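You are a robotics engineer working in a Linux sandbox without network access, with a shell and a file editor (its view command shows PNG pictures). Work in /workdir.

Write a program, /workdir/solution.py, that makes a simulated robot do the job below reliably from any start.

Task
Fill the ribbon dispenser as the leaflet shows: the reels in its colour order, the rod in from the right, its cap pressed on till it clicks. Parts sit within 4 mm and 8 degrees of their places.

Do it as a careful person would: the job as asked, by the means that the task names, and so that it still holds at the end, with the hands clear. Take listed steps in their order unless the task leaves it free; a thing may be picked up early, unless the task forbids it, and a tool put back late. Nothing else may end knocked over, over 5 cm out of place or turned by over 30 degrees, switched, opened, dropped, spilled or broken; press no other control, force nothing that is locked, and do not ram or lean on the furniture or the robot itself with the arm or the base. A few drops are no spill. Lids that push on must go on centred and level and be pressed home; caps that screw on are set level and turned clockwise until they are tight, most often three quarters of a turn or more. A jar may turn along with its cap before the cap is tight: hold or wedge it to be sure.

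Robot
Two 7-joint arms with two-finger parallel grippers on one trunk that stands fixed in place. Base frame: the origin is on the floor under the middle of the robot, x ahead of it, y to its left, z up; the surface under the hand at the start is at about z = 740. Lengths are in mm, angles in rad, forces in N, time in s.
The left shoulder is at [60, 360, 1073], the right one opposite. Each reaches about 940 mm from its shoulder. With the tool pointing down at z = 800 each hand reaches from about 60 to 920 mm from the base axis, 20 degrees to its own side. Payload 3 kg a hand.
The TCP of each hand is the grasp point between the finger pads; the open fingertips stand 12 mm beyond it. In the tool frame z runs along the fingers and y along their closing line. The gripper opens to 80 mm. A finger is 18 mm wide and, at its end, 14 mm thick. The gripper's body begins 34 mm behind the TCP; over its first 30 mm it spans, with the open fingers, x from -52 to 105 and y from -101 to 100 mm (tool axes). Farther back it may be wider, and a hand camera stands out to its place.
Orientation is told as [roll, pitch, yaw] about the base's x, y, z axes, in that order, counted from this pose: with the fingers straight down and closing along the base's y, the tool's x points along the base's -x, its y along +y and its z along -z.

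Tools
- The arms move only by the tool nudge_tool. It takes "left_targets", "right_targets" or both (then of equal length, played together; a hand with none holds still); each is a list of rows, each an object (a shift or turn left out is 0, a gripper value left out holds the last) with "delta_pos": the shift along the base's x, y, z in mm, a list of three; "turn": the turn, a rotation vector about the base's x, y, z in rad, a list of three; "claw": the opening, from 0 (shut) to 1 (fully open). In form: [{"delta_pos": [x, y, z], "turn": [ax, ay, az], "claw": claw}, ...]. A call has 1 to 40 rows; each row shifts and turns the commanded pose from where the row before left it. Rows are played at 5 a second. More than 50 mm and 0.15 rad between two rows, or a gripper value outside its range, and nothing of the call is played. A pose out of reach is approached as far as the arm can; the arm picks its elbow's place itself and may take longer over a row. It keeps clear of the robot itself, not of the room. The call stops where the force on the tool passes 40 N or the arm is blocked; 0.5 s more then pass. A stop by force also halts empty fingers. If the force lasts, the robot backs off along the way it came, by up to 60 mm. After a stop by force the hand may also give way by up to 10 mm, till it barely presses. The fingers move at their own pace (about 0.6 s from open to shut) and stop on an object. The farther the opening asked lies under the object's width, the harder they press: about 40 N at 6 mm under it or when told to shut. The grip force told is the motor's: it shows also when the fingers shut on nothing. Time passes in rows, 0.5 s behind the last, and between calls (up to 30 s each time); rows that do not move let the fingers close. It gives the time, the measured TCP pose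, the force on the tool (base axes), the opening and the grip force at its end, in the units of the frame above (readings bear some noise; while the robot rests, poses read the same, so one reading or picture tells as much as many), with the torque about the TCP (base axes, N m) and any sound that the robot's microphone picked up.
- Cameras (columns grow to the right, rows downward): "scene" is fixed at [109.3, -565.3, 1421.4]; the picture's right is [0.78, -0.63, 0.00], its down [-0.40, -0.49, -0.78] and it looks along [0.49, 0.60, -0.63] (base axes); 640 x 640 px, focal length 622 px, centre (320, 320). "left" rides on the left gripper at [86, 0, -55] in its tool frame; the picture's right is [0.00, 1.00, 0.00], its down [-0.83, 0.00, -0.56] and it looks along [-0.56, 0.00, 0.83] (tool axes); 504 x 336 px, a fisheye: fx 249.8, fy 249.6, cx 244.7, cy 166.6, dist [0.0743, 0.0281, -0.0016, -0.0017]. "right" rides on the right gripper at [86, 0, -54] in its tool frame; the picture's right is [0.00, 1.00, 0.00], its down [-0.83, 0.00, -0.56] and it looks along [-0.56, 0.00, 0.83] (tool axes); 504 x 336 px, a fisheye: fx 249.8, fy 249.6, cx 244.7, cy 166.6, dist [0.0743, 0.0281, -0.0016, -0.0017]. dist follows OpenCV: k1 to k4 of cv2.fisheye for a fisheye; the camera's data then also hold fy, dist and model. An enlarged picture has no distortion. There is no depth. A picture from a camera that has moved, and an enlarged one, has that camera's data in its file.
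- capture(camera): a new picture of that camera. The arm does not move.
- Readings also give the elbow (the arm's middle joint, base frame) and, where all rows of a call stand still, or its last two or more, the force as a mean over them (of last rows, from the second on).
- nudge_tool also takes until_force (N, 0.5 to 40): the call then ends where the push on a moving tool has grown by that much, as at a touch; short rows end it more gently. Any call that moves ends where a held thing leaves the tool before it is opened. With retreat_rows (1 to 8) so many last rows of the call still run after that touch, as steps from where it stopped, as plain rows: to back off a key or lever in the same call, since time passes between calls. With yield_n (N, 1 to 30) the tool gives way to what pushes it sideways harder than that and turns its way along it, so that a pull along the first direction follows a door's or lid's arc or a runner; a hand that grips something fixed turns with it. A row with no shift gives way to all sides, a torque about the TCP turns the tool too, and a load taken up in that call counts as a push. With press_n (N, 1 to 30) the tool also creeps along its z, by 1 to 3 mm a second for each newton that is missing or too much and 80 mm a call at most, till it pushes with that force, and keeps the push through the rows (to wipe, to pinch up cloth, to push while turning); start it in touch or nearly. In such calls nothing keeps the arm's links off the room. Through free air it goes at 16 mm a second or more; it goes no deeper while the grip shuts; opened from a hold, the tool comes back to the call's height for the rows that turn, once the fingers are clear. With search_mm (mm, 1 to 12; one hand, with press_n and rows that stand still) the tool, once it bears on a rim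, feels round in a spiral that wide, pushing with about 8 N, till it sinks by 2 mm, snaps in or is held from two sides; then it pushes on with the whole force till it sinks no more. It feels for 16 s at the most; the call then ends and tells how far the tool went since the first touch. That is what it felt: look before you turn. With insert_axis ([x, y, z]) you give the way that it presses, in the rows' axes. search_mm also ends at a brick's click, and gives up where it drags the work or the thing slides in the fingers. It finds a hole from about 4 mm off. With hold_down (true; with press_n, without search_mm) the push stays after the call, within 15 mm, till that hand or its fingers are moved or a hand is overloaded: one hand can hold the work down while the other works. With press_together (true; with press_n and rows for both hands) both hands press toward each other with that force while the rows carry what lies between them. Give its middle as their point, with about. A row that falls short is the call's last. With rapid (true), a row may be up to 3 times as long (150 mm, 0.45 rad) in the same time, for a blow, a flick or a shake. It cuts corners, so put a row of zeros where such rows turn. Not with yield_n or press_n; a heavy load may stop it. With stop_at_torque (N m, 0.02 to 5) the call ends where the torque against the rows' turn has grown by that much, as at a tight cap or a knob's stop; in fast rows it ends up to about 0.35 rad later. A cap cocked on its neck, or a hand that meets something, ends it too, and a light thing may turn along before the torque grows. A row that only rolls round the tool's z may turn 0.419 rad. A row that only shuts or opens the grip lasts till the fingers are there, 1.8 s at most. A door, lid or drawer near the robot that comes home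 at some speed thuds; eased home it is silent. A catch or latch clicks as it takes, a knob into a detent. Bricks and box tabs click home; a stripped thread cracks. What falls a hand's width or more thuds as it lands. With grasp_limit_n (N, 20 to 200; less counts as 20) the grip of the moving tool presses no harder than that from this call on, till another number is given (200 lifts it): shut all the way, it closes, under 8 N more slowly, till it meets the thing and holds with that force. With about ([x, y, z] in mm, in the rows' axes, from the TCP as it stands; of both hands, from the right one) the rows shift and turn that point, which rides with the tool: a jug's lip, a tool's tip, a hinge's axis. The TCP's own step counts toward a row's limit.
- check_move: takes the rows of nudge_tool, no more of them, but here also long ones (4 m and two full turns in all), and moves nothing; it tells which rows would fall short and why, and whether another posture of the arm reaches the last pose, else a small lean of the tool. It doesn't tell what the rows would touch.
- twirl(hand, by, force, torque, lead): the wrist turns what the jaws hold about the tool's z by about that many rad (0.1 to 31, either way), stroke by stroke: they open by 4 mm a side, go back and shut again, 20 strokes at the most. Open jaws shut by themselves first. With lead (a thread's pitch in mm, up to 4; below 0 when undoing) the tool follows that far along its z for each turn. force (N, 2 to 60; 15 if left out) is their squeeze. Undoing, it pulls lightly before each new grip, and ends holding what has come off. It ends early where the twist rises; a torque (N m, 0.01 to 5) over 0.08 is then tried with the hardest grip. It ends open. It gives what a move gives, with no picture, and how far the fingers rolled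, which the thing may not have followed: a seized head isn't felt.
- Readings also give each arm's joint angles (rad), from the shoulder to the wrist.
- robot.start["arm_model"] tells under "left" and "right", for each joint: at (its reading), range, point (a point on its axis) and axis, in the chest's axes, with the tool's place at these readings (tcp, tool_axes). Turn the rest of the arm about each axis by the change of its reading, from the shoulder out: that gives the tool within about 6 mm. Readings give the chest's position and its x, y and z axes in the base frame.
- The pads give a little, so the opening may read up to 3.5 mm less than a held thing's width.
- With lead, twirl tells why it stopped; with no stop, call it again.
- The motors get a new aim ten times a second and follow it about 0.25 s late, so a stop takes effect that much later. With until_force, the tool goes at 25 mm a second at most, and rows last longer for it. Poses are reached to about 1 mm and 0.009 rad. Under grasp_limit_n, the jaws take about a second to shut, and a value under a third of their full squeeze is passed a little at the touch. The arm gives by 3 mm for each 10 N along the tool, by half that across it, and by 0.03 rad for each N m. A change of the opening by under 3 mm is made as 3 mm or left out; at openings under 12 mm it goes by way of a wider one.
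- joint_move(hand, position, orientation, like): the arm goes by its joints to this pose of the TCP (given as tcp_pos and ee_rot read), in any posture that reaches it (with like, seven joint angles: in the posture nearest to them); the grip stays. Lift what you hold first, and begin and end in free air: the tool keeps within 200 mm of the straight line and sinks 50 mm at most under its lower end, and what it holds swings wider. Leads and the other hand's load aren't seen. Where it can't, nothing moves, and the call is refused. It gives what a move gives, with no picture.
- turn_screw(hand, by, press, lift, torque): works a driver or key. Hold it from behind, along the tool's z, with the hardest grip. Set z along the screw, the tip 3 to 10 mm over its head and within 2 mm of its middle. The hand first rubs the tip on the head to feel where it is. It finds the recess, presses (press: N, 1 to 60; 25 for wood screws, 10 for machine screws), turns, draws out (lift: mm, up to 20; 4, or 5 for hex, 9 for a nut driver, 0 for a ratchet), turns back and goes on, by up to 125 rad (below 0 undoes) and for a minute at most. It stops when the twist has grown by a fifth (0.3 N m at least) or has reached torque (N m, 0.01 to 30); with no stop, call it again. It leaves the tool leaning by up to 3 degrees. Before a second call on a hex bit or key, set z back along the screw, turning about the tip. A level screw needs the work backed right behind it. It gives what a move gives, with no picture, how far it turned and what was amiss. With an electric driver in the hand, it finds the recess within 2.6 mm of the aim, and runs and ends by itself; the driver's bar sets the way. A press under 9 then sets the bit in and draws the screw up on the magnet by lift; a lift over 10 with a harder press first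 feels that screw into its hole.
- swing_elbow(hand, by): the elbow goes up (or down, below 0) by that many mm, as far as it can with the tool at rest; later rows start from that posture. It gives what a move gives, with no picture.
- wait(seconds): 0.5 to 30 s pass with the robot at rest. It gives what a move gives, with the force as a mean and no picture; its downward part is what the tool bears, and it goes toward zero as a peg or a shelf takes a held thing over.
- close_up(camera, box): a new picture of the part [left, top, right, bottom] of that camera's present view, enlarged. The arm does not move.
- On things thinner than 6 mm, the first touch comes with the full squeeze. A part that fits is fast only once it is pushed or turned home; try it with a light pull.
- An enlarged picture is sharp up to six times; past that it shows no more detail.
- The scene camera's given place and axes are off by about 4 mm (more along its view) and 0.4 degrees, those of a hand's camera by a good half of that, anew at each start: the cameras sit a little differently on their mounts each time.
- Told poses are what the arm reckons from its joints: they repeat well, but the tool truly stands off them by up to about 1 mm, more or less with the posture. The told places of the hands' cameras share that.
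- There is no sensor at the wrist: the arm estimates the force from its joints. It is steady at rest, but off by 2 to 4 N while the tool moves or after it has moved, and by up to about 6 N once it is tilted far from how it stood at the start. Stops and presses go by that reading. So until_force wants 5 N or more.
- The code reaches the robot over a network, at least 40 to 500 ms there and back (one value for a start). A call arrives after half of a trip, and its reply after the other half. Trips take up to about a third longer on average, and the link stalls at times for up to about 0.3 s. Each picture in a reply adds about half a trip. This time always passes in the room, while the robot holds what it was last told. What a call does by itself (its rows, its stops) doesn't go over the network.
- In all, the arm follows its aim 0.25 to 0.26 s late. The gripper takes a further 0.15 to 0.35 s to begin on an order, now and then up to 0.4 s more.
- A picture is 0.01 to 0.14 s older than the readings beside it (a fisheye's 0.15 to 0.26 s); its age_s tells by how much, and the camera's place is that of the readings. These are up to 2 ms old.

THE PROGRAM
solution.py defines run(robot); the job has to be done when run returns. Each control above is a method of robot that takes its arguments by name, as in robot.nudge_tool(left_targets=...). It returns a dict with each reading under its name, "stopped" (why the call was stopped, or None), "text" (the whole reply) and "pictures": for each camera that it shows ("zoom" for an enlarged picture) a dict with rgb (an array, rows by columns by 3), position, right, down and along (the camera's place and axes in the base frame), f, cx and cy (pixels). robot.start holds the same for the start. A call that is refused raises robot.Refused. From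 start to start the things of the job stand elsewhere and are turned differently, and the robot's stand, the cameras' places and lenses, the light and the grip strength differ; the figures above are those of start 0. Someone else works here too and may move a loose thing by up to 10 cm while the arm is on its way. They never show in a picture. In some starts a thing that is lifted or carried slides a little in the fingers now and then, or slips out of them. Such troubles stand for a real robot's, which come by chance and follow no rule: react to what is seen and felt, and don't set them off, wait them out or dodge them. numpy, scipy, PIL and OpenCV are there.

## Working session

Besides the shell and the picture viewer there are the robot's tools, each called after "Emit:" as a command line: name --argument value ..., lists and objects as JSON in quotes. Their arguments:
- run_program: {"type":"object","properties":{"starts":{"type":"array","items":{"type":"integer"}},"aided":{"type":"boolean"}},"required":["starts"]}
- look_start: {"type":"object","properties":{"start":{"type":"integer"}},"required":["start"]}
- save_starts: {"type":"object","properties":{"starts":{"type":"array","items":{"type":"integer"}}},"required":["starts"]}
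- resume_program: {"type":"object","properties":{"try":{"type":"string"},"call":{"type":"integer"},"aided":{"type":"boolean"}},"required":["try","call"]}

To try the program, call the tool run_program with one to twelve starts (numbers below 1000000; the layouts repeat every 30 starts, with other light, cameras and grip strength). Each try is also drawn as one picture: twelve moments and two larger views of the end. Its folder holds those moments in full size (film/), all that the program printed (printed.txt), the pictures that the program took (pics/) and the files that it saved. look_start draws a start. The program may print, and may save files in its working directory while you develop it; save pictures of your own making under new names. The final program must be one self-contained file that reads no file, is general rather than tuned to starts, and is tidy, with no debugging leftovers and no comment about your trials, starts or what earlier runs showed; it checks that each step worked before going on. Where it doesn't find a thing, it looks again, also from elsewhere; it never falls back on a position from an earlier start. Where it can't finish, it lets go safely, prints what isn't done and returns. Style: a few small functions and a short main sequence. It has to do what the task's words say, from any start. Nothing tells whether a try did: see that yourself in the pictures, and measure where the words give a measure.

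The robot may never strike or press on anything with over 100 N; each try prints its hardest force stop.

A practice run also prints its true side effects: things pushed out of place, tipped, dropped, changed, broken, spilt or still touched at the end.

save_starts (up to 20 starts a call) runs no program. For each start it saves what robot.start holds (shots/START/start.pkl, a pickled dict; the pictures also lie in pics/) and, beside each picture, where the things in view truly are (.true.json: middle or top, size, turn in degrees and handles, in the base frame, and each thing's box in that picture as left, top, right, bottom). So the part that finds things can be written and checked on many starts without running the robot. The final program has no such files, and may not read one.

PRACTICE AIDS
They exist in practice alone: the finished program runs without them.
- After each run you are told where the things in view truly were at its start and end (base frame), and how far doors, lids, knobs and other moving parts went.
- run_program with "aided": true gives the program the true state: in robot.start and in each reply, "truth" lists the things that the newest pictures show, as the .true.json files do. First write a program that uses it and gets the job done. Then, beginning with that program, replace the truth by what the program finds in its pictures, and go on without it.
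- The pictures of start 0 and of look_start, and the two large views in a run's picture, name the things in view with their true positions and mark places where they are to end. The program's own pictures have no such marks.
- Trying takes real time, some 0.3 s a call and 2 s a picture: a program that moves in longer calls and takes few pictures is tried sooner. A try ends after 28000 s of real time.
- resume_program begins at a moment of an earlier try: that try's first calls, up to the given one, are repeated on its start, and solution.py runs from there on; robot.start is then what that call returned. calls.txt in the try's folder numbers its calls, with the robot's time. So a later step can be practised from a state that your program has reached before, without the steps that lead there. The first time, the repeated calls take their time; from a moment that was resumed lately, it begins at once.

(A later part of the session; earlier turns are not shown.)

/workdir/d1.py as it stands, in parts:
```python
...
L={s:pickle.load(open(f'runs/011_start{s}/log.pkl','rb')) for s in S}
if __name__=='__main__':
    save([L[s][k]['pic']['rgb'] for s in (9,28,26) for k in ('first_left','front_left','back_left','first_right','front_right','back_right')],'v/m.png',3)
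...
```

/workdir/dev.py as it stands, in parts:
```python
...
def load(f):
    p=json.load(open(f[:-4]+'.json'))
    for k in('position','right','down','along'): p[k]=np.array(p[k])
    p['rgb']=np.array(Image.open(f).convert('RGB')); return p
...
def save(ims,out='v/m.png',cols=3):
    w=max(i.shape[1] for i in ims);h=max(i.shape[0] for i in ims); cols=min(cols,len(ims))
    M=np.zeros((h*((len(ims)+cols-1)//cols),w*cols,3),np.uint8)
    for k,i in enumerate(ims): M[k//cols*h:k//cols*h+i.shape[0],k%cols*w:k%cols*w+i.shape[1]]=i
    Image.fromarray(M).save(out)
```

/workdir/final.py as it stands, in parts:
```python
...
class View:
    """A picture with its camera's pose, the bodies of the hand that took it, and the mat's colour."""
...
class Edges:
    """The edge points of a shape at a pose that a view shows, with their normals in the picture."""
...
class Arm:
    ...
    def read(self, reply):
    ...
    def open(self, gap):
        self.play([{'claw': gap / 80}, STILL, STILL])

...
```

```bash
cd /workdir; cut -c1-220 runs/012_start0/log.txt
```

```text
[6 t9 cpu0] check_move ['left_targets'] every row is in reach ('left', None, None, None)
[8 t12 cpu3] search pic 8 dispenser white q 0.38 0.38 0.38 0.34 0.40 at [874.7  21.6 748.3   3.7   0.    0. ] moved 2.2 err [214.7  46.6   0.3] (y-90.0 t0)
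[10 t20 cpu3] check_move ['right_targets'] every row is in reach ('right', None, None, None)
[12 t24 cpu8] search pic 12 dispenser white q 0.32 0.37 0.34 0.28 0.25 at [741.4 -28.  753.3   0.2   0.    0. ] moved 5.3 err [81.4 -3.   5.3] (y-90.0 t0)
[13 t24 cpu8] check_move ['right_targets'] every row is in reach ('right', None, None, None)
[15 t31 cpu11] search pic 15 dispenser white q 0.77 0.78 0.74 0.77 0.78 at [662.8 -23.  744.8   0.8  -0.    0. ] moved 13.1 err [ 2.8  2.  -3.2] (y-90.0 t0)
[17 t38 cpu11] check_move ['left_targets'] every row is in reach ('left', None, None, None)
[21 t44 cpu11] check_move ['left_targets'] every row is in reach ('left', None, None, None)
[22 t46 cpu11] fit pic 20 dispenser white q 0.88 at [661.7 -25.5 748.3   0.1  -0.3   0. ] moved 3.8 err [ 1.5 -0.5  0.3] (y-90.0 t0)
[24 t46 cpu12] check_move ['left_targets'] every row is in reach ('left', None, None, None)
[25 t51 cpu12] fit pic 23 dispenser white q 0.87 at [661.4 -25.5 748.1   0.   -0.    0. ] moved 3.3 err [ 1.4 -0.5  0.1] (y-90.0 t0)
[27 t51 cpu12] check_move ['left_targets'] every row is in reach ('left', None, None, None)
[28 t58 cpu12] fit pic 26 dispenser white q 0.91 at [661.7 -23.8 747.9   0.    0.2  -0.1] moved 3.4 err [ 1.8  1.2 -0.1] (y-90.0 t0)
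[29 t58 cpu12] fit pic 29 dispenser white q 0.89 at [658.7 -25.3 748.1   0.    0.1  -0.1] moved 5.2 err [-1.2 -0.3  0.1] (y-90.0 t0)
[29 t58 cpu12] mount left [ 1.5 -0.6 -0.7 -0.1  0.   0. ] grey [67.8 69.5 74.4] box [659.8 -23.9 748.    0.   -0.    0. ]
[31 t64 cpu12] check_move ['right_targets'] every row is in reach ('right', None, None, None)
[35 t69 cpu12] check_move ['right_targets'] every row is in reach ('right', None, None, None)
[36 t72 cpu12] fit pic 34 dispenser white q 0.84 at [663.4 -24.7 745.5   0.2  -0.4  -0.2] moved 3.9 err [ 3.2  0.4 -2.5] (y-90.0 t0)
[38 t72 cpu12] check_move ['right_targets'] every row is in reach ('right', None, None, None)
[39 t77 cpu12] fit pic 37 dispenser white q 0.86 at [662.4 -24.4 745.1   0.2   0.   -0.1] moved 3.0 err [ 2.5  0.6 -2.9] (y-90.0 t0)
[41 t77 cpu12] check_move ['right_targets'] every row is in reach ('right', None, None, None)
[42 t84 cpu12] fit pic 40 dispenser white q 0.88 at [660.4 -23.4 744.6   0.3   0.2  -0.3] moved 3.8 err [ 0.5  1.7 -3.4] (y-90.0 t0)
[43 t84 cpu12] fit pic 43 dispenser white q 0.86 at [661.1 -26.  744.8   0.3   0.2   0.1] moved 3.4 err [ 1.2 -1.  -3.2] (y-90.0 t0)
[43 t84 cpu12] mount right [-0.5 -0.1 -3.7  0.1  0.  -0.1] grey [58.7 60.9 64. ] box [660.3 -24.8 748.    0.3  -0.    0. ]
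[44 t84 cpu12] check_move ['right_targets'] every row is in reach ('right', None, None, None)
[46 t89 cpu12] search pic 46 leaflet white q 0.54 0.67 0.33 0.22 0.35 at [849.6  10.7 734.1   1.3  -0.   -0. ] moved 19.2 err [ 7.8 -7.1 -5.1] (y-89.0 t0)
[47 t89 cpu12] order ('red', 'yellow', 'green', 'blue', 'pink')
[48 t89 cpu12] check_move ['right_targets'] every row is in reach ('right', None, None, None)
[51 t93 cpu12] check_move ['right_targets'] every row is in reach ('right', None, None, None)
[55 t100 cpu12] check_move ['left_targets'] every row is in reach ('left', None, None, None)
[59 t109 cpu12] check_move ['right_targets'] every row is in reach ('right', None, None, None)
[61 t113 cpu13] mat [[475.0, -370.0], [765.0, -370.0], [765.0, 320.0], [475.0, 320.0]]
[61 t113 cpu13] locate divider
[61 t113 cpu14] search pic 50 divider wood q 0.66 0.80 0.42 0.58 0.74 at [534.4 254.6 772.4   0.2   0.2  -0.4] moved 2.9 err [-0.6 -0.4  1.4] (y-90.0 t0)
[63 t119 cpu14] check_move ['left_targets'] every row is in reach ('left', None, None, None)
[65 t122 cpu14] watch left ok pic 65 divider wood q 0.92 at [534.5 256.  772.9   0.1  -0.    0. ] moved 1.7 err [-0.5  1.   1.9] (y-90.0 t0)
[65 t122 cpu14] locate divider
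[65 t122 cpu16] search pic 50 divider wood q 0.66 0.58 0.74 0.36 0.74 at [533.3 211.  774.3   1.2   1.4  -2.3] moved 5.8 err [-1.7 -2.   3.3] (y-90.0 t0)
[66 t122 cpu16] watch left ok pic 66 divider wood q 0.79 at [535.4 213.1 771.9   0.4  -1.   -1.5] moved 3.5 err [0.4 0.1 0.9] (y-90.0 t0)
[66 t122 cpu16] locate divider
[66 t122 cpu19] search pic 50 divider wood q 0.66 0.58 0.36 0.80 0.80 at [535.9 171.8 771.3  -0.   -0.1   1.7] moved 9.6 err [0.9 0.8 0.3] (y-90.0 t0)
[67 t122 cpu19] watch left ok pic 67 divider wood q 0.91 at [534.8 172.  772.6   0.1   0.    0.2] moved 1.7 err [-0.2  1.   1.6] (y-90.0 t0)
[67 t122 cpu19] locate divider
[67 t122 cpu21] search pic 50 divider wood q 0.66 0.58 0.36 0.40 0.43 at [534.9 131.3 772.4  -0.7  -0.1   5.2] moved 2.6 err [-0.1  2.3  1.4] (y-90.0 t0)
[68 t122 cpu21] check_move ['left_targets'] every row is in reach ('left', None, None, None)
[70 t133 cpu21] watch left ok pic 70 divider wood q 0.82 at [534.1 130.1 773.5  -0.1   0.2  -0.2] moved 3.6 err [-0.9  1.1  2.5] (y-90.0 t0)
[70 t133 cpu21] locate red reel
[70 t133 cpu21] search pic 50 reel red q 0.81 0.16 at [ 746.2 -286.8  756.3   -0.8    0.5   90.7] moved 2.4 err [ 5.2 -3.8 -1.7] (y152.0 t0)
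[72 t137 cpu21] check_move ['right_targets'] every row is in reach ('right', None, None, None)
[74 t142 cpu21] watch right ok pic 74 reel red q 0.89 at [ 741.2 -282.9  758.3    9.6   -0.1   89.9] moved 6.5 err [0.2 0.1 0.3] (y152.0 t0)
[74 t142 cpu21] locate yellow reel
[74 t142 cpu23] search pic 50 reel yellow q 0.80 0.48 0.43 0.44 0.33 at [745.3 142.7 758.2   0.4   0.3  90.1] moved 4.7 err [0.3 0.7 0.2] (y136.0 t0)
[76 t148 cpu23] check_move ['left_targets'] every row is in reach ('left', None, None, None)
[78 t152 cpu23] watch left ok pic 78 reel yellow q 0.91 at [745.1 143.4 759.1  -1.4  -0.   90. ] moved 1.1 err [0.1 1.4 1.1] (y136.0 t0)
[78 t152 cpu23] locate green reel
[78 t152 cpu23] search pic 50 reel green q 0.82 0.22 0.24 0.30 0.22 at [638.3 237.6 755.1  -0.1  -1.   91.1] moved 3.6 err [ 3.3  2.6 -2.9] (y-90.0 t0)
[79 t152 cpu23] check_move ['left_targets'] every row is in reach ('left', None, None, None)
[81 t156 cpu23] watch left ok pic 81 reel green q 0.93 at [634.6 236.1 759.    1.7   0.2  90.2] moved 4.7 err [-0.4  1.1  1. ] (y-90.0 t0)
[81 t156 cpu23] locate blue reel
[81 t156 cpu23] search pic 50 reel blue q 0.72 0.25 0.23 0.26 0.25 at [ 716.8 -183.8  757.1    0.4   -0.5   90.3] moved 1.2 err [ 3.8 -1.8 -0.9] (y-3.0 t0)
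[83 t161 cpu23] check_move ['right_targets'] every row is in reach ('right', None, None, None)
[85 t165 cpu24] watch right ok pic 85 reel blue q 0.90 at [ 712.9 -182.1  758.4    7.3   -0.1   89.9] moved 4.4 err [-0.1 -0.1  0.4] (y-3.0 t0)
[85 t165 cpu24] locate pink reel
[85 t165 cpu24] search pic 50 reel pink q 0.74 0.37 0.23 0.38 0.42 at [733.9 263.4 764.7   0.7   0.6  87.9] moved 7.7 err [-8.1 -3.6  6.7] (y-56.0 t0)
[87 t170 cpu24] check_move ['left_targets'] every row is in reach ('left', None, None, None)
[89 t175 cpu24] watch left ok pic 89 reel pink q 0.91 at [741.7 268.4 759.    2.3  -0.   90. ] moved 9.8 err [-0.3  1.4  1. ] (y-56.0 t0)
[89 t175 cpu24] locate rod
[89 t175 cpu29] search pic 50 rod wood q 0.39 0.28 0.62 0.28 0.41 at [ 539.5 -300.3  760.     2.     0.1    3.7] moved 9.9 err [1.7 3.5 1.2] (y-85.0 t90)
[91 t184 cpu29] check_move ['right_targets'] every row is in reach ('right', None, None, None)
[93 t188 cpu29] watch right ok pic 93 rod wood q 0.78 at [ 536.3 -304.7  762.4    0.6    0.2    1. ] moved 6.0 err [ 0.5 -0.7 -0.2] (y-85.0 t90)
[93 t188 cpu29] locate cap
[93 t188 cpu30] search pic 50 cap black q 0.42 0.47 0.23 at [ 617.2 -135.3  756.6    0.8   -0.    90. ] moved 2.6 err [ 2.2 -1.3 -0.4] (y65.0 t0)
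[94 t188 cpu30] check_move ['right_targets'] every row is in reach ('right', None, None, None)
[96 t192 cpu30] watch right FAIL pic 96 cap black q 0.49 0.44 0.21 at [ 615.2 -134.1  757.6   -4.6   -0.    90. ] moved 2.4 err [ 0.2 -0.1  0.6] (y65.0 t0)
[97 t192 cpu30] check_move ['right_targets'] every row is in reach ('right', None, None, None)
[99 t195 cpu30] watch right ok pic 99 cap black q 0.56 0.20 0.56 at [ 615.  -133.8  757.4   -3.8   -0.1   90. ] moved 2.7 err [0.  0.2 0.4] (y65.0 t0)
[101 t200 cpu30] check_move ['left_targets'] every row is in reach ('left', None, None, None)
[101 t200 cpu30] PLAN divider left hand [534.5 256.  792.4   0.1  -0.    0. ] to [660.1  16.5 797.    0.3  -0.    0. ] final
[104 t205 cpu30] watch left ok pic 104 divider wood q 0.82 at [533.6 255.8 773.4   0.   -1.9  -0. ] moved 1.3 err [-1.4  0.8  2.4] (y-90.0 t0)
[107 t209 cpu30]   aim [-0.1 -0.   0.1] [-0.3  0.3 -0.1]
[108 t213 cpu30]   feel left 0.0 [-0.1  0.2  0.2] F [-0.4 -1.   2.1]
[110 t215 cpu30]   aim [ 0.  -0.  -0.2] [ 0.1 -0.4  0. ]
[111 t217 cpu30] took divider gap 3.5 [533.  255.8 792.6   0.1  -2.3   0. ]
[113 t221 cpu30] watch left ok pic 113 dispenser white q 0.89 at [660.3 -24.  748.4   0.1  -0.    0. ] moved 0.9 err [0.3 1.  0.4] (y-90.0 t0)
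[114 t221 cpu30] hold pic 114 divider wood q 0.87 at [659.8  16.7 837.8   0.1   1.2  -0.6] moved 0.8 err [-1.2  0.7  2.8] (y-90.0 t2)
[114 t221 cpu30]   grip [-0.5 -0.2 18.8  0.3 -1.3  0.3] gap 3.5
[118 t226 cpu30]   aim [ 0.3  0.3 -0.3] [ 0.   0.2 -0. ]
[119 t231 cpu30]   feel left 0.0 [ 0.1  0.4 -0.3] F [-0.2  0.   0.3]
[119 t231 cpu30] release [659.8  17.5 803.5   0.4  -1.5   0.6] F [-0.2  0.   0.3]
[121 t234 cpu30] locate dispenser
[122 t234 cpu31] watch left ok pic 122 dispenser white q 0.91 at [661.3 -23.  748.5  -0.1  -0.1   0. ] moved 1.3 err [0.2 1.  0.5] (y-90.0 t0)
[122 t234 cpu31] locate divider
[123 t234 cpu31] watch left ok pic 123 divider wood q 0.90 at [660.4  18.5 780.7   0.   -0.8  -0. ] moved 3.0 err [-0.6  0.5  3.7] (y-90.0 t0)
[123 t234 cpu31] SEATED divider [-0.9 41.5 32.2  0.2 -0.7 -0. ] apart 3.0
[124 t234 cpu31] check_move ['left_targets'] every row is in reach ('left', None, None, None)
[124 t234 cpu31] PLAN divider left hand [535.1 213.1 791.4   0.4  -1.   -0. ] to [661.2  -9.3 797.5  -0.1  -0.1   0. ] final
[127 t240 cpu31] watch left ok pic 127 divider wood q 0.93 at [534.5 214.  772.9   0.1  -0.1  -0.1] moved 1.7 err [-0.5  1.   1.9] (y-90.0 t0)
[131 t244 cpu31]   aim [ 0.5 -0.1 -0.6] [ 0.2 -0.3  0.2]
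[132 t248 cpu31]   feel left 0.0 [ 0.3 -0.1 -1. ] F [ 0.5 -0.5  0.6]
[136 t252 cpu31]   aim [0.  0.7 0. ] [-0.3  0.1 -0. ]
[137 t254 cpu31] took divider gap 3.5 [534.5 214.3 792.4  -0.3   0.   -0.1]
[139 t258 cpu31] watch left ok pic 139 dispenser white q 0.91 at [661.3 -23.  748.5  -0.2  -0.1   0. ] moved 0.1 err [0.3 1.  0.5] (y-90.0 t0)
[140 t258 cpu31] hold pic 140 divider wood q 0.95 at [660.2  -8.4 839.   -0.3  -0.9  -0.3] moved 1.4 err [-0.8  0.6  3. ] (y-90.0 t0)
[140 t258 cpu31]   grip [ 0.6 -0.2 18.4 -0.   0.9  0.3] gap 3.5
[144 t263 cpu31]   aim [-0.5  0.3  0.1] [-0.1 -0.  -0.1]
[145 t268 cpu31]   feel left 0.0 [-0.1 -0.1  0.9] F [ 0.7 -0.7  0.2]
[145 t268 cpu31] release [661.8  -9.5 806.3  -0.4   0.7   0.2] F [ 0.7 -0.7  0.2]
[147 t271 cpu31] locate dispenser
[148 t271 cpu31] watch left ok pic 148 dispenser white q 0.92 at [662.  -22.8 748.4  -0.5  -0.1   0. ] moved 1.1 err [1.  1.2 0.4] (y-91.0 t0)
[148 t271 cpu31] locate divider
[149 t271 cpu31] watch left ok pic 149 divider wood q 0.88 at [660.7  -9.2 779.9  -0.4   1.2  -0. ] moved 2.6 err [-1.3  0.8  2.9] (y-90.0 t0)
[149 t271 cpu31] SEATED divider [-1.4 13.5 31.4  0.1  1.3 -0. ] apart 2.6
[151 t277 cpu31] check_move ['right_targets'] every row is in reach ('right', None, None, None)
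[151 t277 cpu31] PLAN divider right hand [534.8 172.  792.1   0.1 -15.    0. ] to [661.8 -36.5 797.4  -0.5 -15.1   0. ] final
[154 t285 cpu31] watch right ok pic 154 divider wood q 0.88 at [534.4 171.2 772.3   0.2  -0.2  -0. ] moved 0.9 err [-0.6  0.2  1.3] (y-90.0 t0)
[158 t290 cpu31]   aim [ 0.2  1.  -0.7] [ 0.1 -0.2 -0.3]
[159 t293 cpu31]   feel left 0.0 [-0.3 -1.   0.6] F [0.5 0.3 0.1]
[163 t298 cpu31]   aim [-0.3 -0.5 -0. ] [0.  0.2 0. ]
[164 t299 cpu31] took divider gap 3.5 [534.6 171.4 791.9   0.1 -15.7   0.1]
[166 t303 cpu31] watch right ok pic 166 dispenser white q 0.83 at [661.7 -23.9 748.1  -0.3  -0.1  -0. ] moved 1.3 err [0.7 0.1 0.1] (y-91.0 t0)
[167 t303 cpu31] hold pic 167 divider wood q 0.80 at [661.1 -37.  837.8  -0.2   0.9   0.2] moved 0.5 err [-0.9  0.   0.8] (y-90.0 t1)
[167 t303 cpu31]   grip [  0.4   0.1  19.3  -0.2 -15.9  -0.2] gap 3.5
[168 t304 cpu31]   aim [0.2 0.1 0.1] [ 0.2 -0.   0. ]
[169 t309 cpu31]   feel left 0.0 [ 0.1  0.2 -0.3] F [-1.7  0.3  2.7]
[169 t309 cpu31] release [662.1 -37.3 809.6  -0.4 -16.1  -0.2] F [-1.7  0.3  2.7]
[171 t312 cpu31] locate dispenser
[172 t312 cpu32] watch right ok pic 172 dispenser white q 0.84 at [662.7 -23.9 747.9  -0.   -0.1  -0. ] moved 1.3 err [ 0.6  0.1 -0.1] (y-90.0 t0)
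[172 t312 cpu32] locate divider
[173 t312 cpu32] watch right ok pic 173 divider wood q 0.89 at [661.5 -37.7 778.7  -0.2   0.1  -0.1] moved 1.7 err [-0.5  0.3  1.7] (y-90.0 t0)
[173 t312 cpu32] SEATED divider [ -1.1 -13.8  30.8  -0.2   0.2  -0. ] apart 1.7
[174 t312 cpu32] check_move ['right_targets'] every row is in reach ('right', None, None, None)
[174 t312 cpu32] PLAN divider right hand [534.2 130.1 793.   -0.1 -14.8  -0. ] to [662.5 -65.2 796.9  -0.  -15.1  -0. ] final
[177 t317 cpu32] watch right ok pic 177 divider wood q 0.89 at [534.4 129.1 772.6   0.2  -0.2  -0.1] moved 1.2 err [-0.6  0.1  1.6] (y-90.0 t0)
[181 t322 cpu32]   aim [-0.9  0.3  0.3] [-0.4  0.1 -0.1]
[182 t326 cpu32]   feel left 0.0 [0.6 0.2 0.5] F [-1.9  2.2  1.1]
[186 t330 cpu32]   aim [-0.1  0.7 -0.4] [0.1 0.1 0. ]
[187 t332 cpu32] took divider gap 3.5 [534.3 129.9 791.8   0.3 -15.1  -0. ]
[189 t336 cpu32] watch right ok pic 189 dispenser white q 0.86 at [662.3 -24.  748.   -0.1  -0.2  -0. ] moved 0.5 err [0.2 0.  0. ] (y-90.0 t0)
[190 t336 cpu32] hold pic 190 divider wood q 0.88 at [662.8 -66.3 837.    0.2  -0.1  -0.2] moved 0.4 err [-0.2 -0.3  1. ] (y-90.0 t0)
[190 t336 cpu32]   grip [  0.1   0.1  19.5  -0.2 -15.    0.2] gap 3.5
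[194 t341 cpu32]   aim [-0.2 -0.1 -0.5] [ 0.3  0.1 -0.1]
[195 t344 cpu32] nudge_tool ['right_targets'] stopped in row 13 (right hand): the force on the tool changed by as much as was asked; the commanded pose now lies on the row's line, as far along as the tool got ('right', [
[195 t344 cpu32]   feel left 23.3 [-0.1  0.2 23.3] F [-1.5  0.   1.9]
[197 t346 cpu32] watch right ok pic 197 dispenser white q 0.85 at [663.7 -23.7 748.2   0.   -0.2  -0. ] moved 1.5 err [0.6 0.4 0.2] (y-90.0 t0)
[198 t346 cpu32] hold pic 198 divider wood q 0.89 at [661.9 -65.3 836.7  -0.3  -0.1   0.2] moved 0.2 err [-0.1 -0.3  0.7] (y-91.0 t0)
[198 t346 cpu32]   grip [  0.2   0.1  19.7  -0.1 -14.9   0.2] gap 3.5
[202 t352 cpu32]   aim [0.2 0.6 0.7] [-0.   0.1  0.2]
[203 t356 cpu32]   feel left 0.0 [0.1 0.2 0.9] F [-0.5  2.4  0.2]
[203 t356 cpu32] release [663.8 -64.5 810.3   0.  -15.4   0. ] F [-0.5  2.4  0.2]
[205 t360 cpu32] locate dispenser
[206 t360 cpu32] watch right ok pic 206 dispenser white q 0.88 at [664.4 -23.2 748.1   0.8  -0.2  -0. ] moved 1.7 err [ 0.3 -0.2  0.1] (y-89.0 t0)
[206 t360 cpu32] locate divider
[207 t360 cpu32] watch right ok pic 207 divider wood q 0.91 at [662.7 -64.7 779.3   0.7   0.4  -0. ] moved 2.8 err [-1.3  0.3  2.3] (y-90.0 t0)
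[207 t360 cpu32] SEATED divider [ -2.1 -41.5  31.2  -0.1   0.6   0. ] apart 2.8
[208 t360 cpu32] check_move ['right_targets'] every row is in reach ('right', None, None, None)
[208 t360 cpu32] PLAN red reel right hand [ 740.2 -282.8  764.8   -5.4  -28.    -0. ] to [ 643.2 -265.6  777.   -60.    62.     0. ] regrasp
[211 t366 cpu32] watch right ok pic 211 reel red q 0.87 at [ 741.1 -282.9  758.4  -93.9   -0.1   90. ] moved 0.2 err [0.1 0.1 0.4] (y152.0 t0)
[215 t371 cpu32]   aim [-0.7 -0.4 -0.7] [-0.2 -0.4  0.1]
[216 t374 cpu32]   feel left 0.0 [ 1.3 -0.4  0.7] F [-0.2 -0.3  0.9]
[220 t379 cpu32]   aim [-0.3 -0.   0.3] [-0.2  0.4 -0.1]
[221 t381 cpu32] took red reel gap 54.8 [ 740.9 -282.5  765.1   -4.1  -27.6    0. ]
[223 t386 cpu33] hold pic 223 reel red q 0.75 at [ 640.8 -260.   796.3 -149.8    0.2    0.4] moved 0.3 err [0.8 0.  0.3] (y31.0 t90)
[223 t386 cpu33]   grip [ 0.1  6.6 -0.1 89.1 62.6 -0.9] gap 54.8
[225 t392 cpu33] nudge_tool ['right_targets'] stopped in row 16 (right hand): the force on the tool changed by as much as was asked; the commanded pose now lies on the row's line, as far along as the tool got ('right', [
[225 t392 cpu33]   feel left 5.6 [-0.1  0.4  5.6] F [-3.2  2.8  2.7]
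[225 t392 cpu33] release [ 643.1 -265.4  776.5  -60.6   62.7   -0.9] F [-3.2  2.8  2.7]
[227 t394 cpu33] locate red reel
[228 t394 cpu33] check_move ['right_targets'] every row is in reach ('right', None, None, None)
[230 t400 cpu33] watch right ok pic 230 reel red q 0.84 at [ 637.2 -261.1  776.2 -149.6    3.3    0.1] moved 3.1 err [ 0.2 -0.1  0.2] (y30.0 t90)
[231 t400 cpu33] check_move ['right_targets'] every row is in reach ('right', None, None, None)
[231 t400 cpu33] PLAN red reel right hand [ 640.  -259.4  804.    30.4    6.7   -0. ] to [653.8  31.7 808.3   0.8 -20.2  -0. ] final
[234 t404 cpu33] watch right ok pic 234 reel red q 0.84 at [ 637.3 -260.8  776.4   30.4   35.9    0. ] moved 0.3 err [0.3 0.2 0.4] (y30.0 t90)
[234 t404 cpu33] MISHAP in take the red reel has moved
[234 t404 cpu33] PRINT Trying again: the red reel has moved
[234 t404 cpu33] locate red reel
[235 t404 cpu33] watch right ok pic 235 reel red q 0.82 at [ 637.3 -260.9  776.7   30.5   31.6    0. ] moved 0.4 err [0.3 0.1 0.7] (y30.0 t90)
[236 t404 cpu33] check_move ['right_targets'] every row is in reach ('right', None, None, None)
[236 t404 cpu33] PLAN red reel right hand [ 635.8 -261.7  804.6   30.5   -3.4    0. ] to [653.8  31.7 808.3   0.8 -20.2  -0. ] final
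[239 t408 cpu33] watch right ok pic 239 reel red q 0.84 at [ 637.2 -260.9  776.6   30.4   33.8   -0. ] moved 0.3 err [0.2 0.1 0.6] (y30.0 t90)
[239 t408 cpu33] MISHAP in take the red reel has moved
[239 t408 cpu33] PRINT Trying again: the red reel has moved
[239 t408 cpu33] locate red reel
[240 t408 cpu33] watch right ok pic 240 reel red q 0.83 at [ 637.1 -260.9  776.7   30.4   35.5   -0. ] moved 0.2 err [0.1 0.1 0.7] (y30.0 t90)
[241 t408 cpu33] check_move ['right_targets'] every row is in reach ('right', None, None, None)
[241 t408 cpu33] PLAN red reel right hand [ 637.3 -260.8  804.7   30.5    0.5   -0. ] to [653.8  31.7 808.3   0.8 -20.2  -0. ] final
[244 t412 cpu33] watch right ok pic 244 reel red q 0.80 at [ 637.4 -260.7  776.8   30.5    0.1    0. ] moved 0.5 err [0.4 0.3 0.8] (y30.0 t90)
[244 t412 cpu33] MISHAP in take the red reel has moved
[244 t412 cpu33] PRINT Trying again: the red reel has moved
[244 t412 cpu33] locate red reel
[245 t412 cpu33] watch right ok pic 245 reel red q 0.80 at [ 637.3 -260.8  776.9   30.4    1.9   -0.1] moved 0.3 err [0.3 0.2 0.9] (y30.0 t90)
[246 t412 cpu33] check_move ['right_targets'] every row is in reach ('right', None, None, None)
[246 t412 cpu33] PLAN red reel right hand [ 636.  -261.6  804.8   30.4   -3.1   -0. ] to [653.8  31.7 808.3   0.8 -20.2  -0. ] final
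[249 t416 cpu33] watch right ok pic 249 reel red q 0.83 at [ 637.4 -260.8  776.7   30.5   12.6   -0. ] moved 0.3 err [0.4 0.2 0.7] (y30.0 t90)
[252 t420 cpu33]   aim [-0.1 -0.2  0. ] [ 0.3  0.1 -0.1]
[253 t424 cpu33]   feel left 0.0 [-0.6  0.   0.3] F [-1.5  2.   1.3]
[257 t428 cpu33]   aim [ 0.3 -0.3  0.4] [-0.1  0.3  0.3]
[258 t430 cpu33] took red reel gap 19.5 [ 634.3 -262.6  804.5   30.3   -7.1    0.3]
[260 t434 cpu33] watch right ok pic 260 dispenser white q 0.80 at [664.4 -23.8 748.3   0.9  -0.2  -0. ] moved 0.6 err [ 0.3 -0.7  0.3] (y-89.0 t0)
[261 t434 cpu33] hold pic 261 reel red q 0.69 0.72 at [663.7  31.9 841.7   1.1  23.8  -0.1] moved 0.6 err [ 0.7 -0.1  0.7] (y2.0 t90)
[261 t434 cpu33]   grip [-19.9   0.5  20.2  -0.3 -43.9   0.2] gap 19.5
[265 t442 cpu33]   aim [-0.7 -0.1 -0.4] [0.  0.2 0.4]
[266 t446 cpu33]   feel left 0.0 [-0.3 -0.2 -0.1] F [-2.1 -0.6  2.4]
[266 t446 cpu33] release [643.2  31.3 820.3   0.5 -44.3   0. ] F [-2.1 -0.6  2.4]
[268 t449 cpu33] locate dispenser
[269 t449 cpu33] watch right ok pic 269 dispenser white q 0.87 at [664.3 -23.4 747.8   0.9  -0.3  -0.1] moved 0.6 err [ 0.2 -0.4 -0.2] (y-89.0 t0)
[269 t449 cpu33] locate red reel
[270 t449 cpu33] watch right ok pic 270 reel red q 0.73 at [660.   31.1 781.6   0.8   7.2  -0.1] moved 3.4 err [-1.   0.1 -0.4] (y-179.0 t90)
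[270 t449 cpu33] MISHAP in plan there is no way to take the red reel
[270 t449 cpu33] PRINT Trying again: there is no way to take the red reel
[270 t449 cpu33] locate dispenser
[271 t449 cpu34] watch right ok pic 271 dispenser white q 0.89 at [664.4 -23.7 747.8   0.9  -0.3  -0.1] moved 0.2 err [ 0.2 -0.6 -0.2] (y-89.0 t0)
[271 t449 cpu34] locate red reel
[272 t449 cpu34] watch right ok pic 272 reel red q 0.78 at [659.9  31.1 781.9   0.8   3.9  -0.1] moved 0.4 err [-1.1  0.1 -0.1] (y-179.0 t90)
[272 t449 cpu34] MISHAP in plan there is no way to take the red reel
[272 t449 cpu34] PRINT Trying again: there is no way to take the red reel
[272 t449 cpu34] locate dispenser
[273 t449 cpu34] watch right ok pic 273 dispenser white q 0.89 at [664.4 -23.6 747.8   0.9  -0.3  -0.1] moved 0.1 err [ 0.2 -0.6 -0.2] (y-89.0 t0)
[273 t449 cpu34] locate red reel
[274 t449 cpu34] watch right ok pic 274 reel red q 0.76 at [660.2  31.1 781.8   0.8  -3.3  -0.1] moved 0.4 err [-0.8  0.1 -0.2] (y-179.0 t90)
[274 t449 cpu34] MISHAP in plan there is no way to take the red reel
[274 t449 cpu34] PRINT Trying again: there is no way to take the red reel
[274 t449 cpu34] locate dispenser
[275 t449 cpu34] watch right ok pic 275 dispenser white q 0.89 at [664.4 -23.7 747.8   0.9  -0.4  -0.1] moved 0.1 err [ 0.3 -0.6 -0.2] (y-89.0 t0)
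[275 t449 cpu34] locate red reel
[276 t449 cpu34] watch right ok pic 276 reel red q 0.77 at [660.   31.1 781.8   0.8  -4.5  -0.1] moved 0.3 err [-1.   0.1 -0.2] (y-179.0 t90)
[276 t449 cpu34] MISHAP in plan there is no way to take the red reel
[276 t449 cpu34] PRINT Trying again: there is no way to take the red reel
[276 t449 cpu34] locate dispenser
[277 t449 cpu34] watch right ok pic 277 dispenser white q 0.89 at [664.4 -23.7 747.8   0.8  -0.4  -0.1] moved 0.1 err [ 0.2 -0.6 -0.2] (y-89.0 t0)
[277 t449 cpu34] locate red reel
[278 t449 cpu34] watch right ok pic 278 reel red q 0.76 at [660.   31.1 781.7   0.8  -4.1  -0.2] moved 0.2 err [-1.   0.1 -0.3] (y-179.0 t90)
[278 t449 cpu34] MISHAP in plan there is no way to take the red reel
[278 t449 cpu34] PRINT Trying again: there is no way to take the red reel
[278 t449 cpu34] locate dispenser
[279 t449 cpu34] watch right ok pic 279 dispenser white q 0.89 at [664.4 -23.7 747.8   0.8  -0.4  -0.1] moved 0.0 err [ 0.2 -0.6 -0.2] (y-89.0 t0)
[279 t449 cpu34] locate red reel
[280 t449 cpu34] watch right ok pic 280 reel red q 0.76 at [660.4  31.1 782.    0.9  -7.   -0.1] moved 0.5 err [-0.6  0.1 -0. ] (y-179.0 t90)
[280 t449 cpu34] MISHAP in fit the red reel does not come to its place
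[280 t449 cpu34] PRINT Stopped because the red reel does not come to its place. Not done: red reel, yellow reel, green reel, blue reel, pink reel, rod, cap
[282 t459 cpu34] END real 367
```

View /workdir/runs/012_start0/film.png

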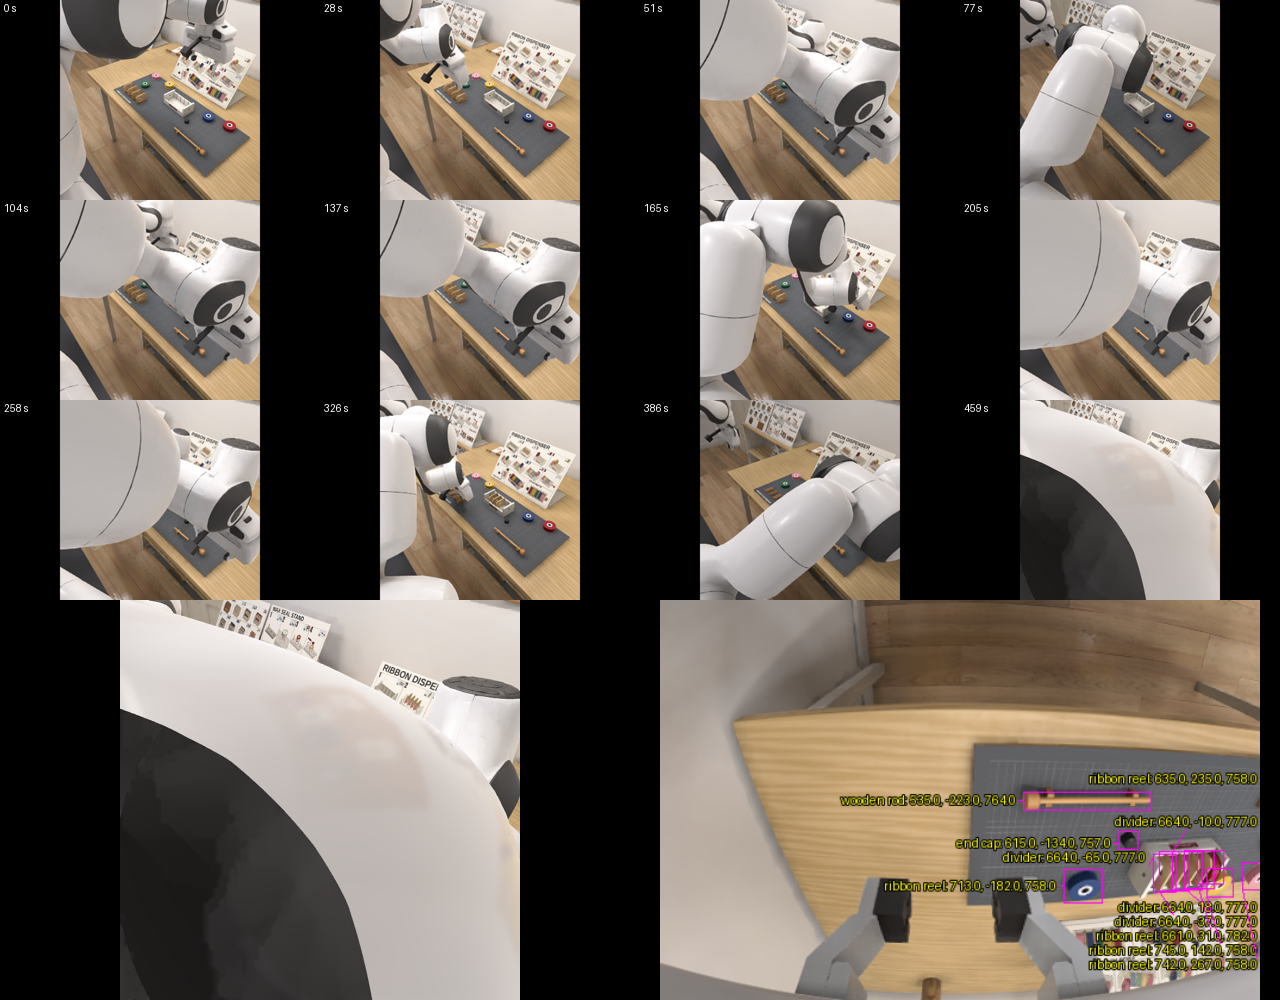

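```bash
cd /workdir; sed -n 100,112p runs/012_start0/calls.txt | cut -c1-300; ls runs/012_start0 runs/012_start0/pics | head -30 | tr '\n' ' '; cat > ov.py <<'E'
"""ov.py RUN n n n ... : overlays of logged fits"""
import sys,pickle,glob,json
from dev import save,load
exec(open('/workdir/final.py').read())
np.set_printoptions(precision=2,suppress=True,linewidth=200)
def fits(run): return pickle.load(open(glob.glob(f'/workdir/runs/{run}/fits.pkl')[0],'rb'))
def picfile(run,n):
    for k in (n,n+1,n-1):
        f=glob.glob(f'/workdir/runs/{run}/pics/{k:03d}_*.png')
        if f: return f[0]
def viewof(run,f):
    v=View(load(picfile(run,f['n'])),f['mount'],f['grey'],[(eval(a),b) for a,b in f['hand']]); return v
def bod(f): return [(eval(a),b) for a,b in f['bodies']]
def draw(view,shape,pose,bodies=(),k=1,tint='white'):
    im=cv2.resize(view.lens['rgb'],None,fx=k,fy=k,interpolation=cv2.INTER_CUBIC)
    e=Edges(view,shape,tint,pose,bodies)
    for u,o in zip((e.pixels+.5)*k-.5,e.outline): cv2.circle(im,tuple((u*16).astype(int)),16,(0,255,0) if o else (255,0,255),-1,cv2.LINE_AA,4)
    return im
if __name__=='__main__':
    run=sys.argv[1]; F=fits(run); ims=[]
    for n in map(int,sys.argv[2:]):
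        ff=[f for f in F if f['n']==n]
        if not ff: ims.append(load(picfile(run,n))['rgb']); continue
        f=ff[-1]; im=draw(viewof(run,f),eval(f['shape']),f['p'],bod(f))
        cv2.putText(im,'%d %s %.2f'%(n,f['shape'],f['q']),(4,16),0,.55,(255,0,0),2); ims.append(im)
    save(ims,'/workdir/v/m.png',3)
E
python ov.py 012_start0 8 12 15 104 114 123 96 99 261
```

```text
100 199.6 s nudge_tool
101 199.7 s check_move
102 203.5 s nudge_tool
103 205.3 s nudge_tool
104 205.4 s close_up
105 206.9 s nudge_tool
106 208.1 s nudge_tool
107 209.3 s nudge_tool
108 212.7 s nudge_tool
109 213.9 s nudge_tool
110 215.1 s nudge_tool
111 217.1 s nudge_tool
112 220.7 s nudge_tool
runs/012_start0: calls.txt film film.png fits.pkl log.txt pics printed.txt solution.py  runs/012_start0/pics: 000_left.json 000_left.png 000_right.json 000_right.png 000_scene.json 000_scene.png 004_left.json 004_left.png 005_right.json 005_right.png 010_left.json 010_left.png 015_right.json 015_right.png 019_right.json 019_right.png 025_left.json 025_left.png 026_zoom.json Traceback (most recent call last):
  File "/workdir/ov.py", line 24, in <module>
    f=ff[-1]; im=draw(viewof(run,f),eval(f['shape']),f['p'],bod(f))
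                      ~~~~~~^^^^^^^
  File "/workdir/ov.py", line 12, in viewof
    v=View(load(picfile(run,f['n'])),f['mount'],f['grey'],[(eval(a),b) for a,b in f['hand']]); return v
           ~~~~^^^^^^^^^^^^^^^^^^^^^
  File "/workdir/dev.py", line 8, in load
    p=json.load(open(f[:-4]+'.json'))
                     ~^^^^^
TypeError: 'NoneType' object is not subscriptable
```

View /workdir/v/m.png

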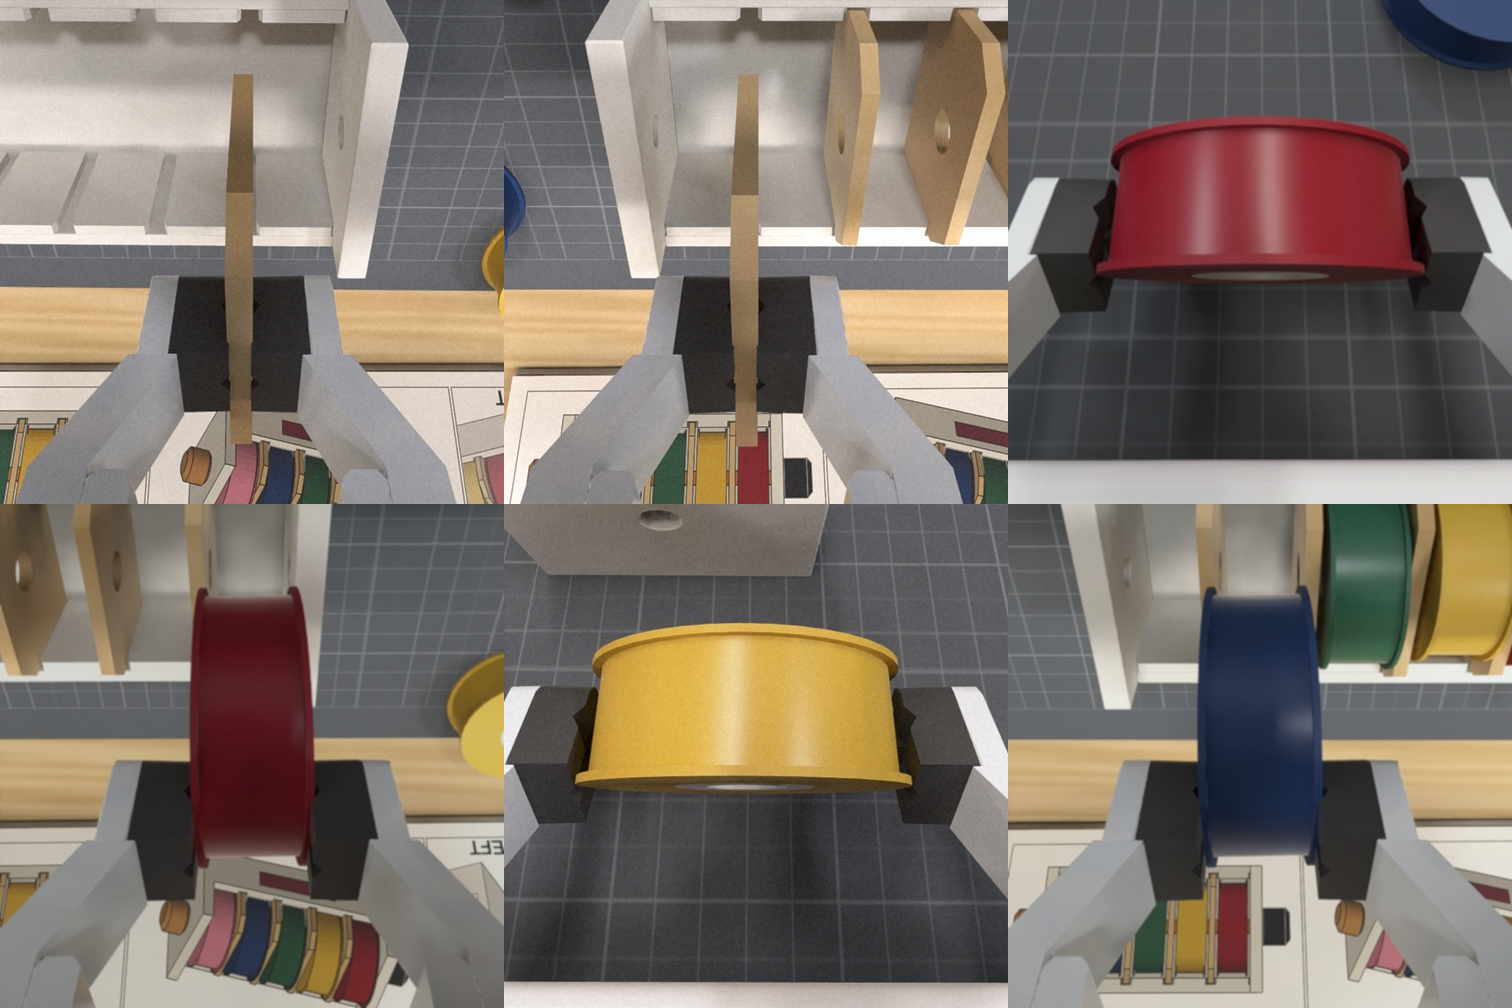

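```bash
cd /workdir; python - <<'E'
s=open('ov.py').read()
i=s.index('def picfile'); j=s.index('def viewof')
s=s[:i]+'''def picfile(run,n):
    d=glob.glob(f'/workdir/runs/{run}')[0]
    calls=[int(l.split()[0]) for l in open(d+'/calls.txt') if l.split()[-1] in('capture','close_up')]
    files=sorted((f for f in glob.glob(d+'/pics/*.png') if '/000_' not in f),key=lambda f:int(f.split('/')[-1].split('_')[0]))
    return files[calls.index(n)]
'''+s[j:]
open('ov.py','w').write(s)
E
head -12 runs/012_start0/calls.txt; python ov.py 012_start0 8 12 15 104 114 123 96 99 261
```

```text
1 2.6 s nudge_tool
2 6.0 s nudge_tool
3 6.1 s capture
4 6.2 s capture
5 9.3 s nudge_tool
6 9.4 s check_move
7 12.4 s nudge_tool
8 12.5 s capture
9 19.7 s nudge_tool
10 19.8 s check_move
11 24.0 s nudge_tool
12 24.1 s capture
```

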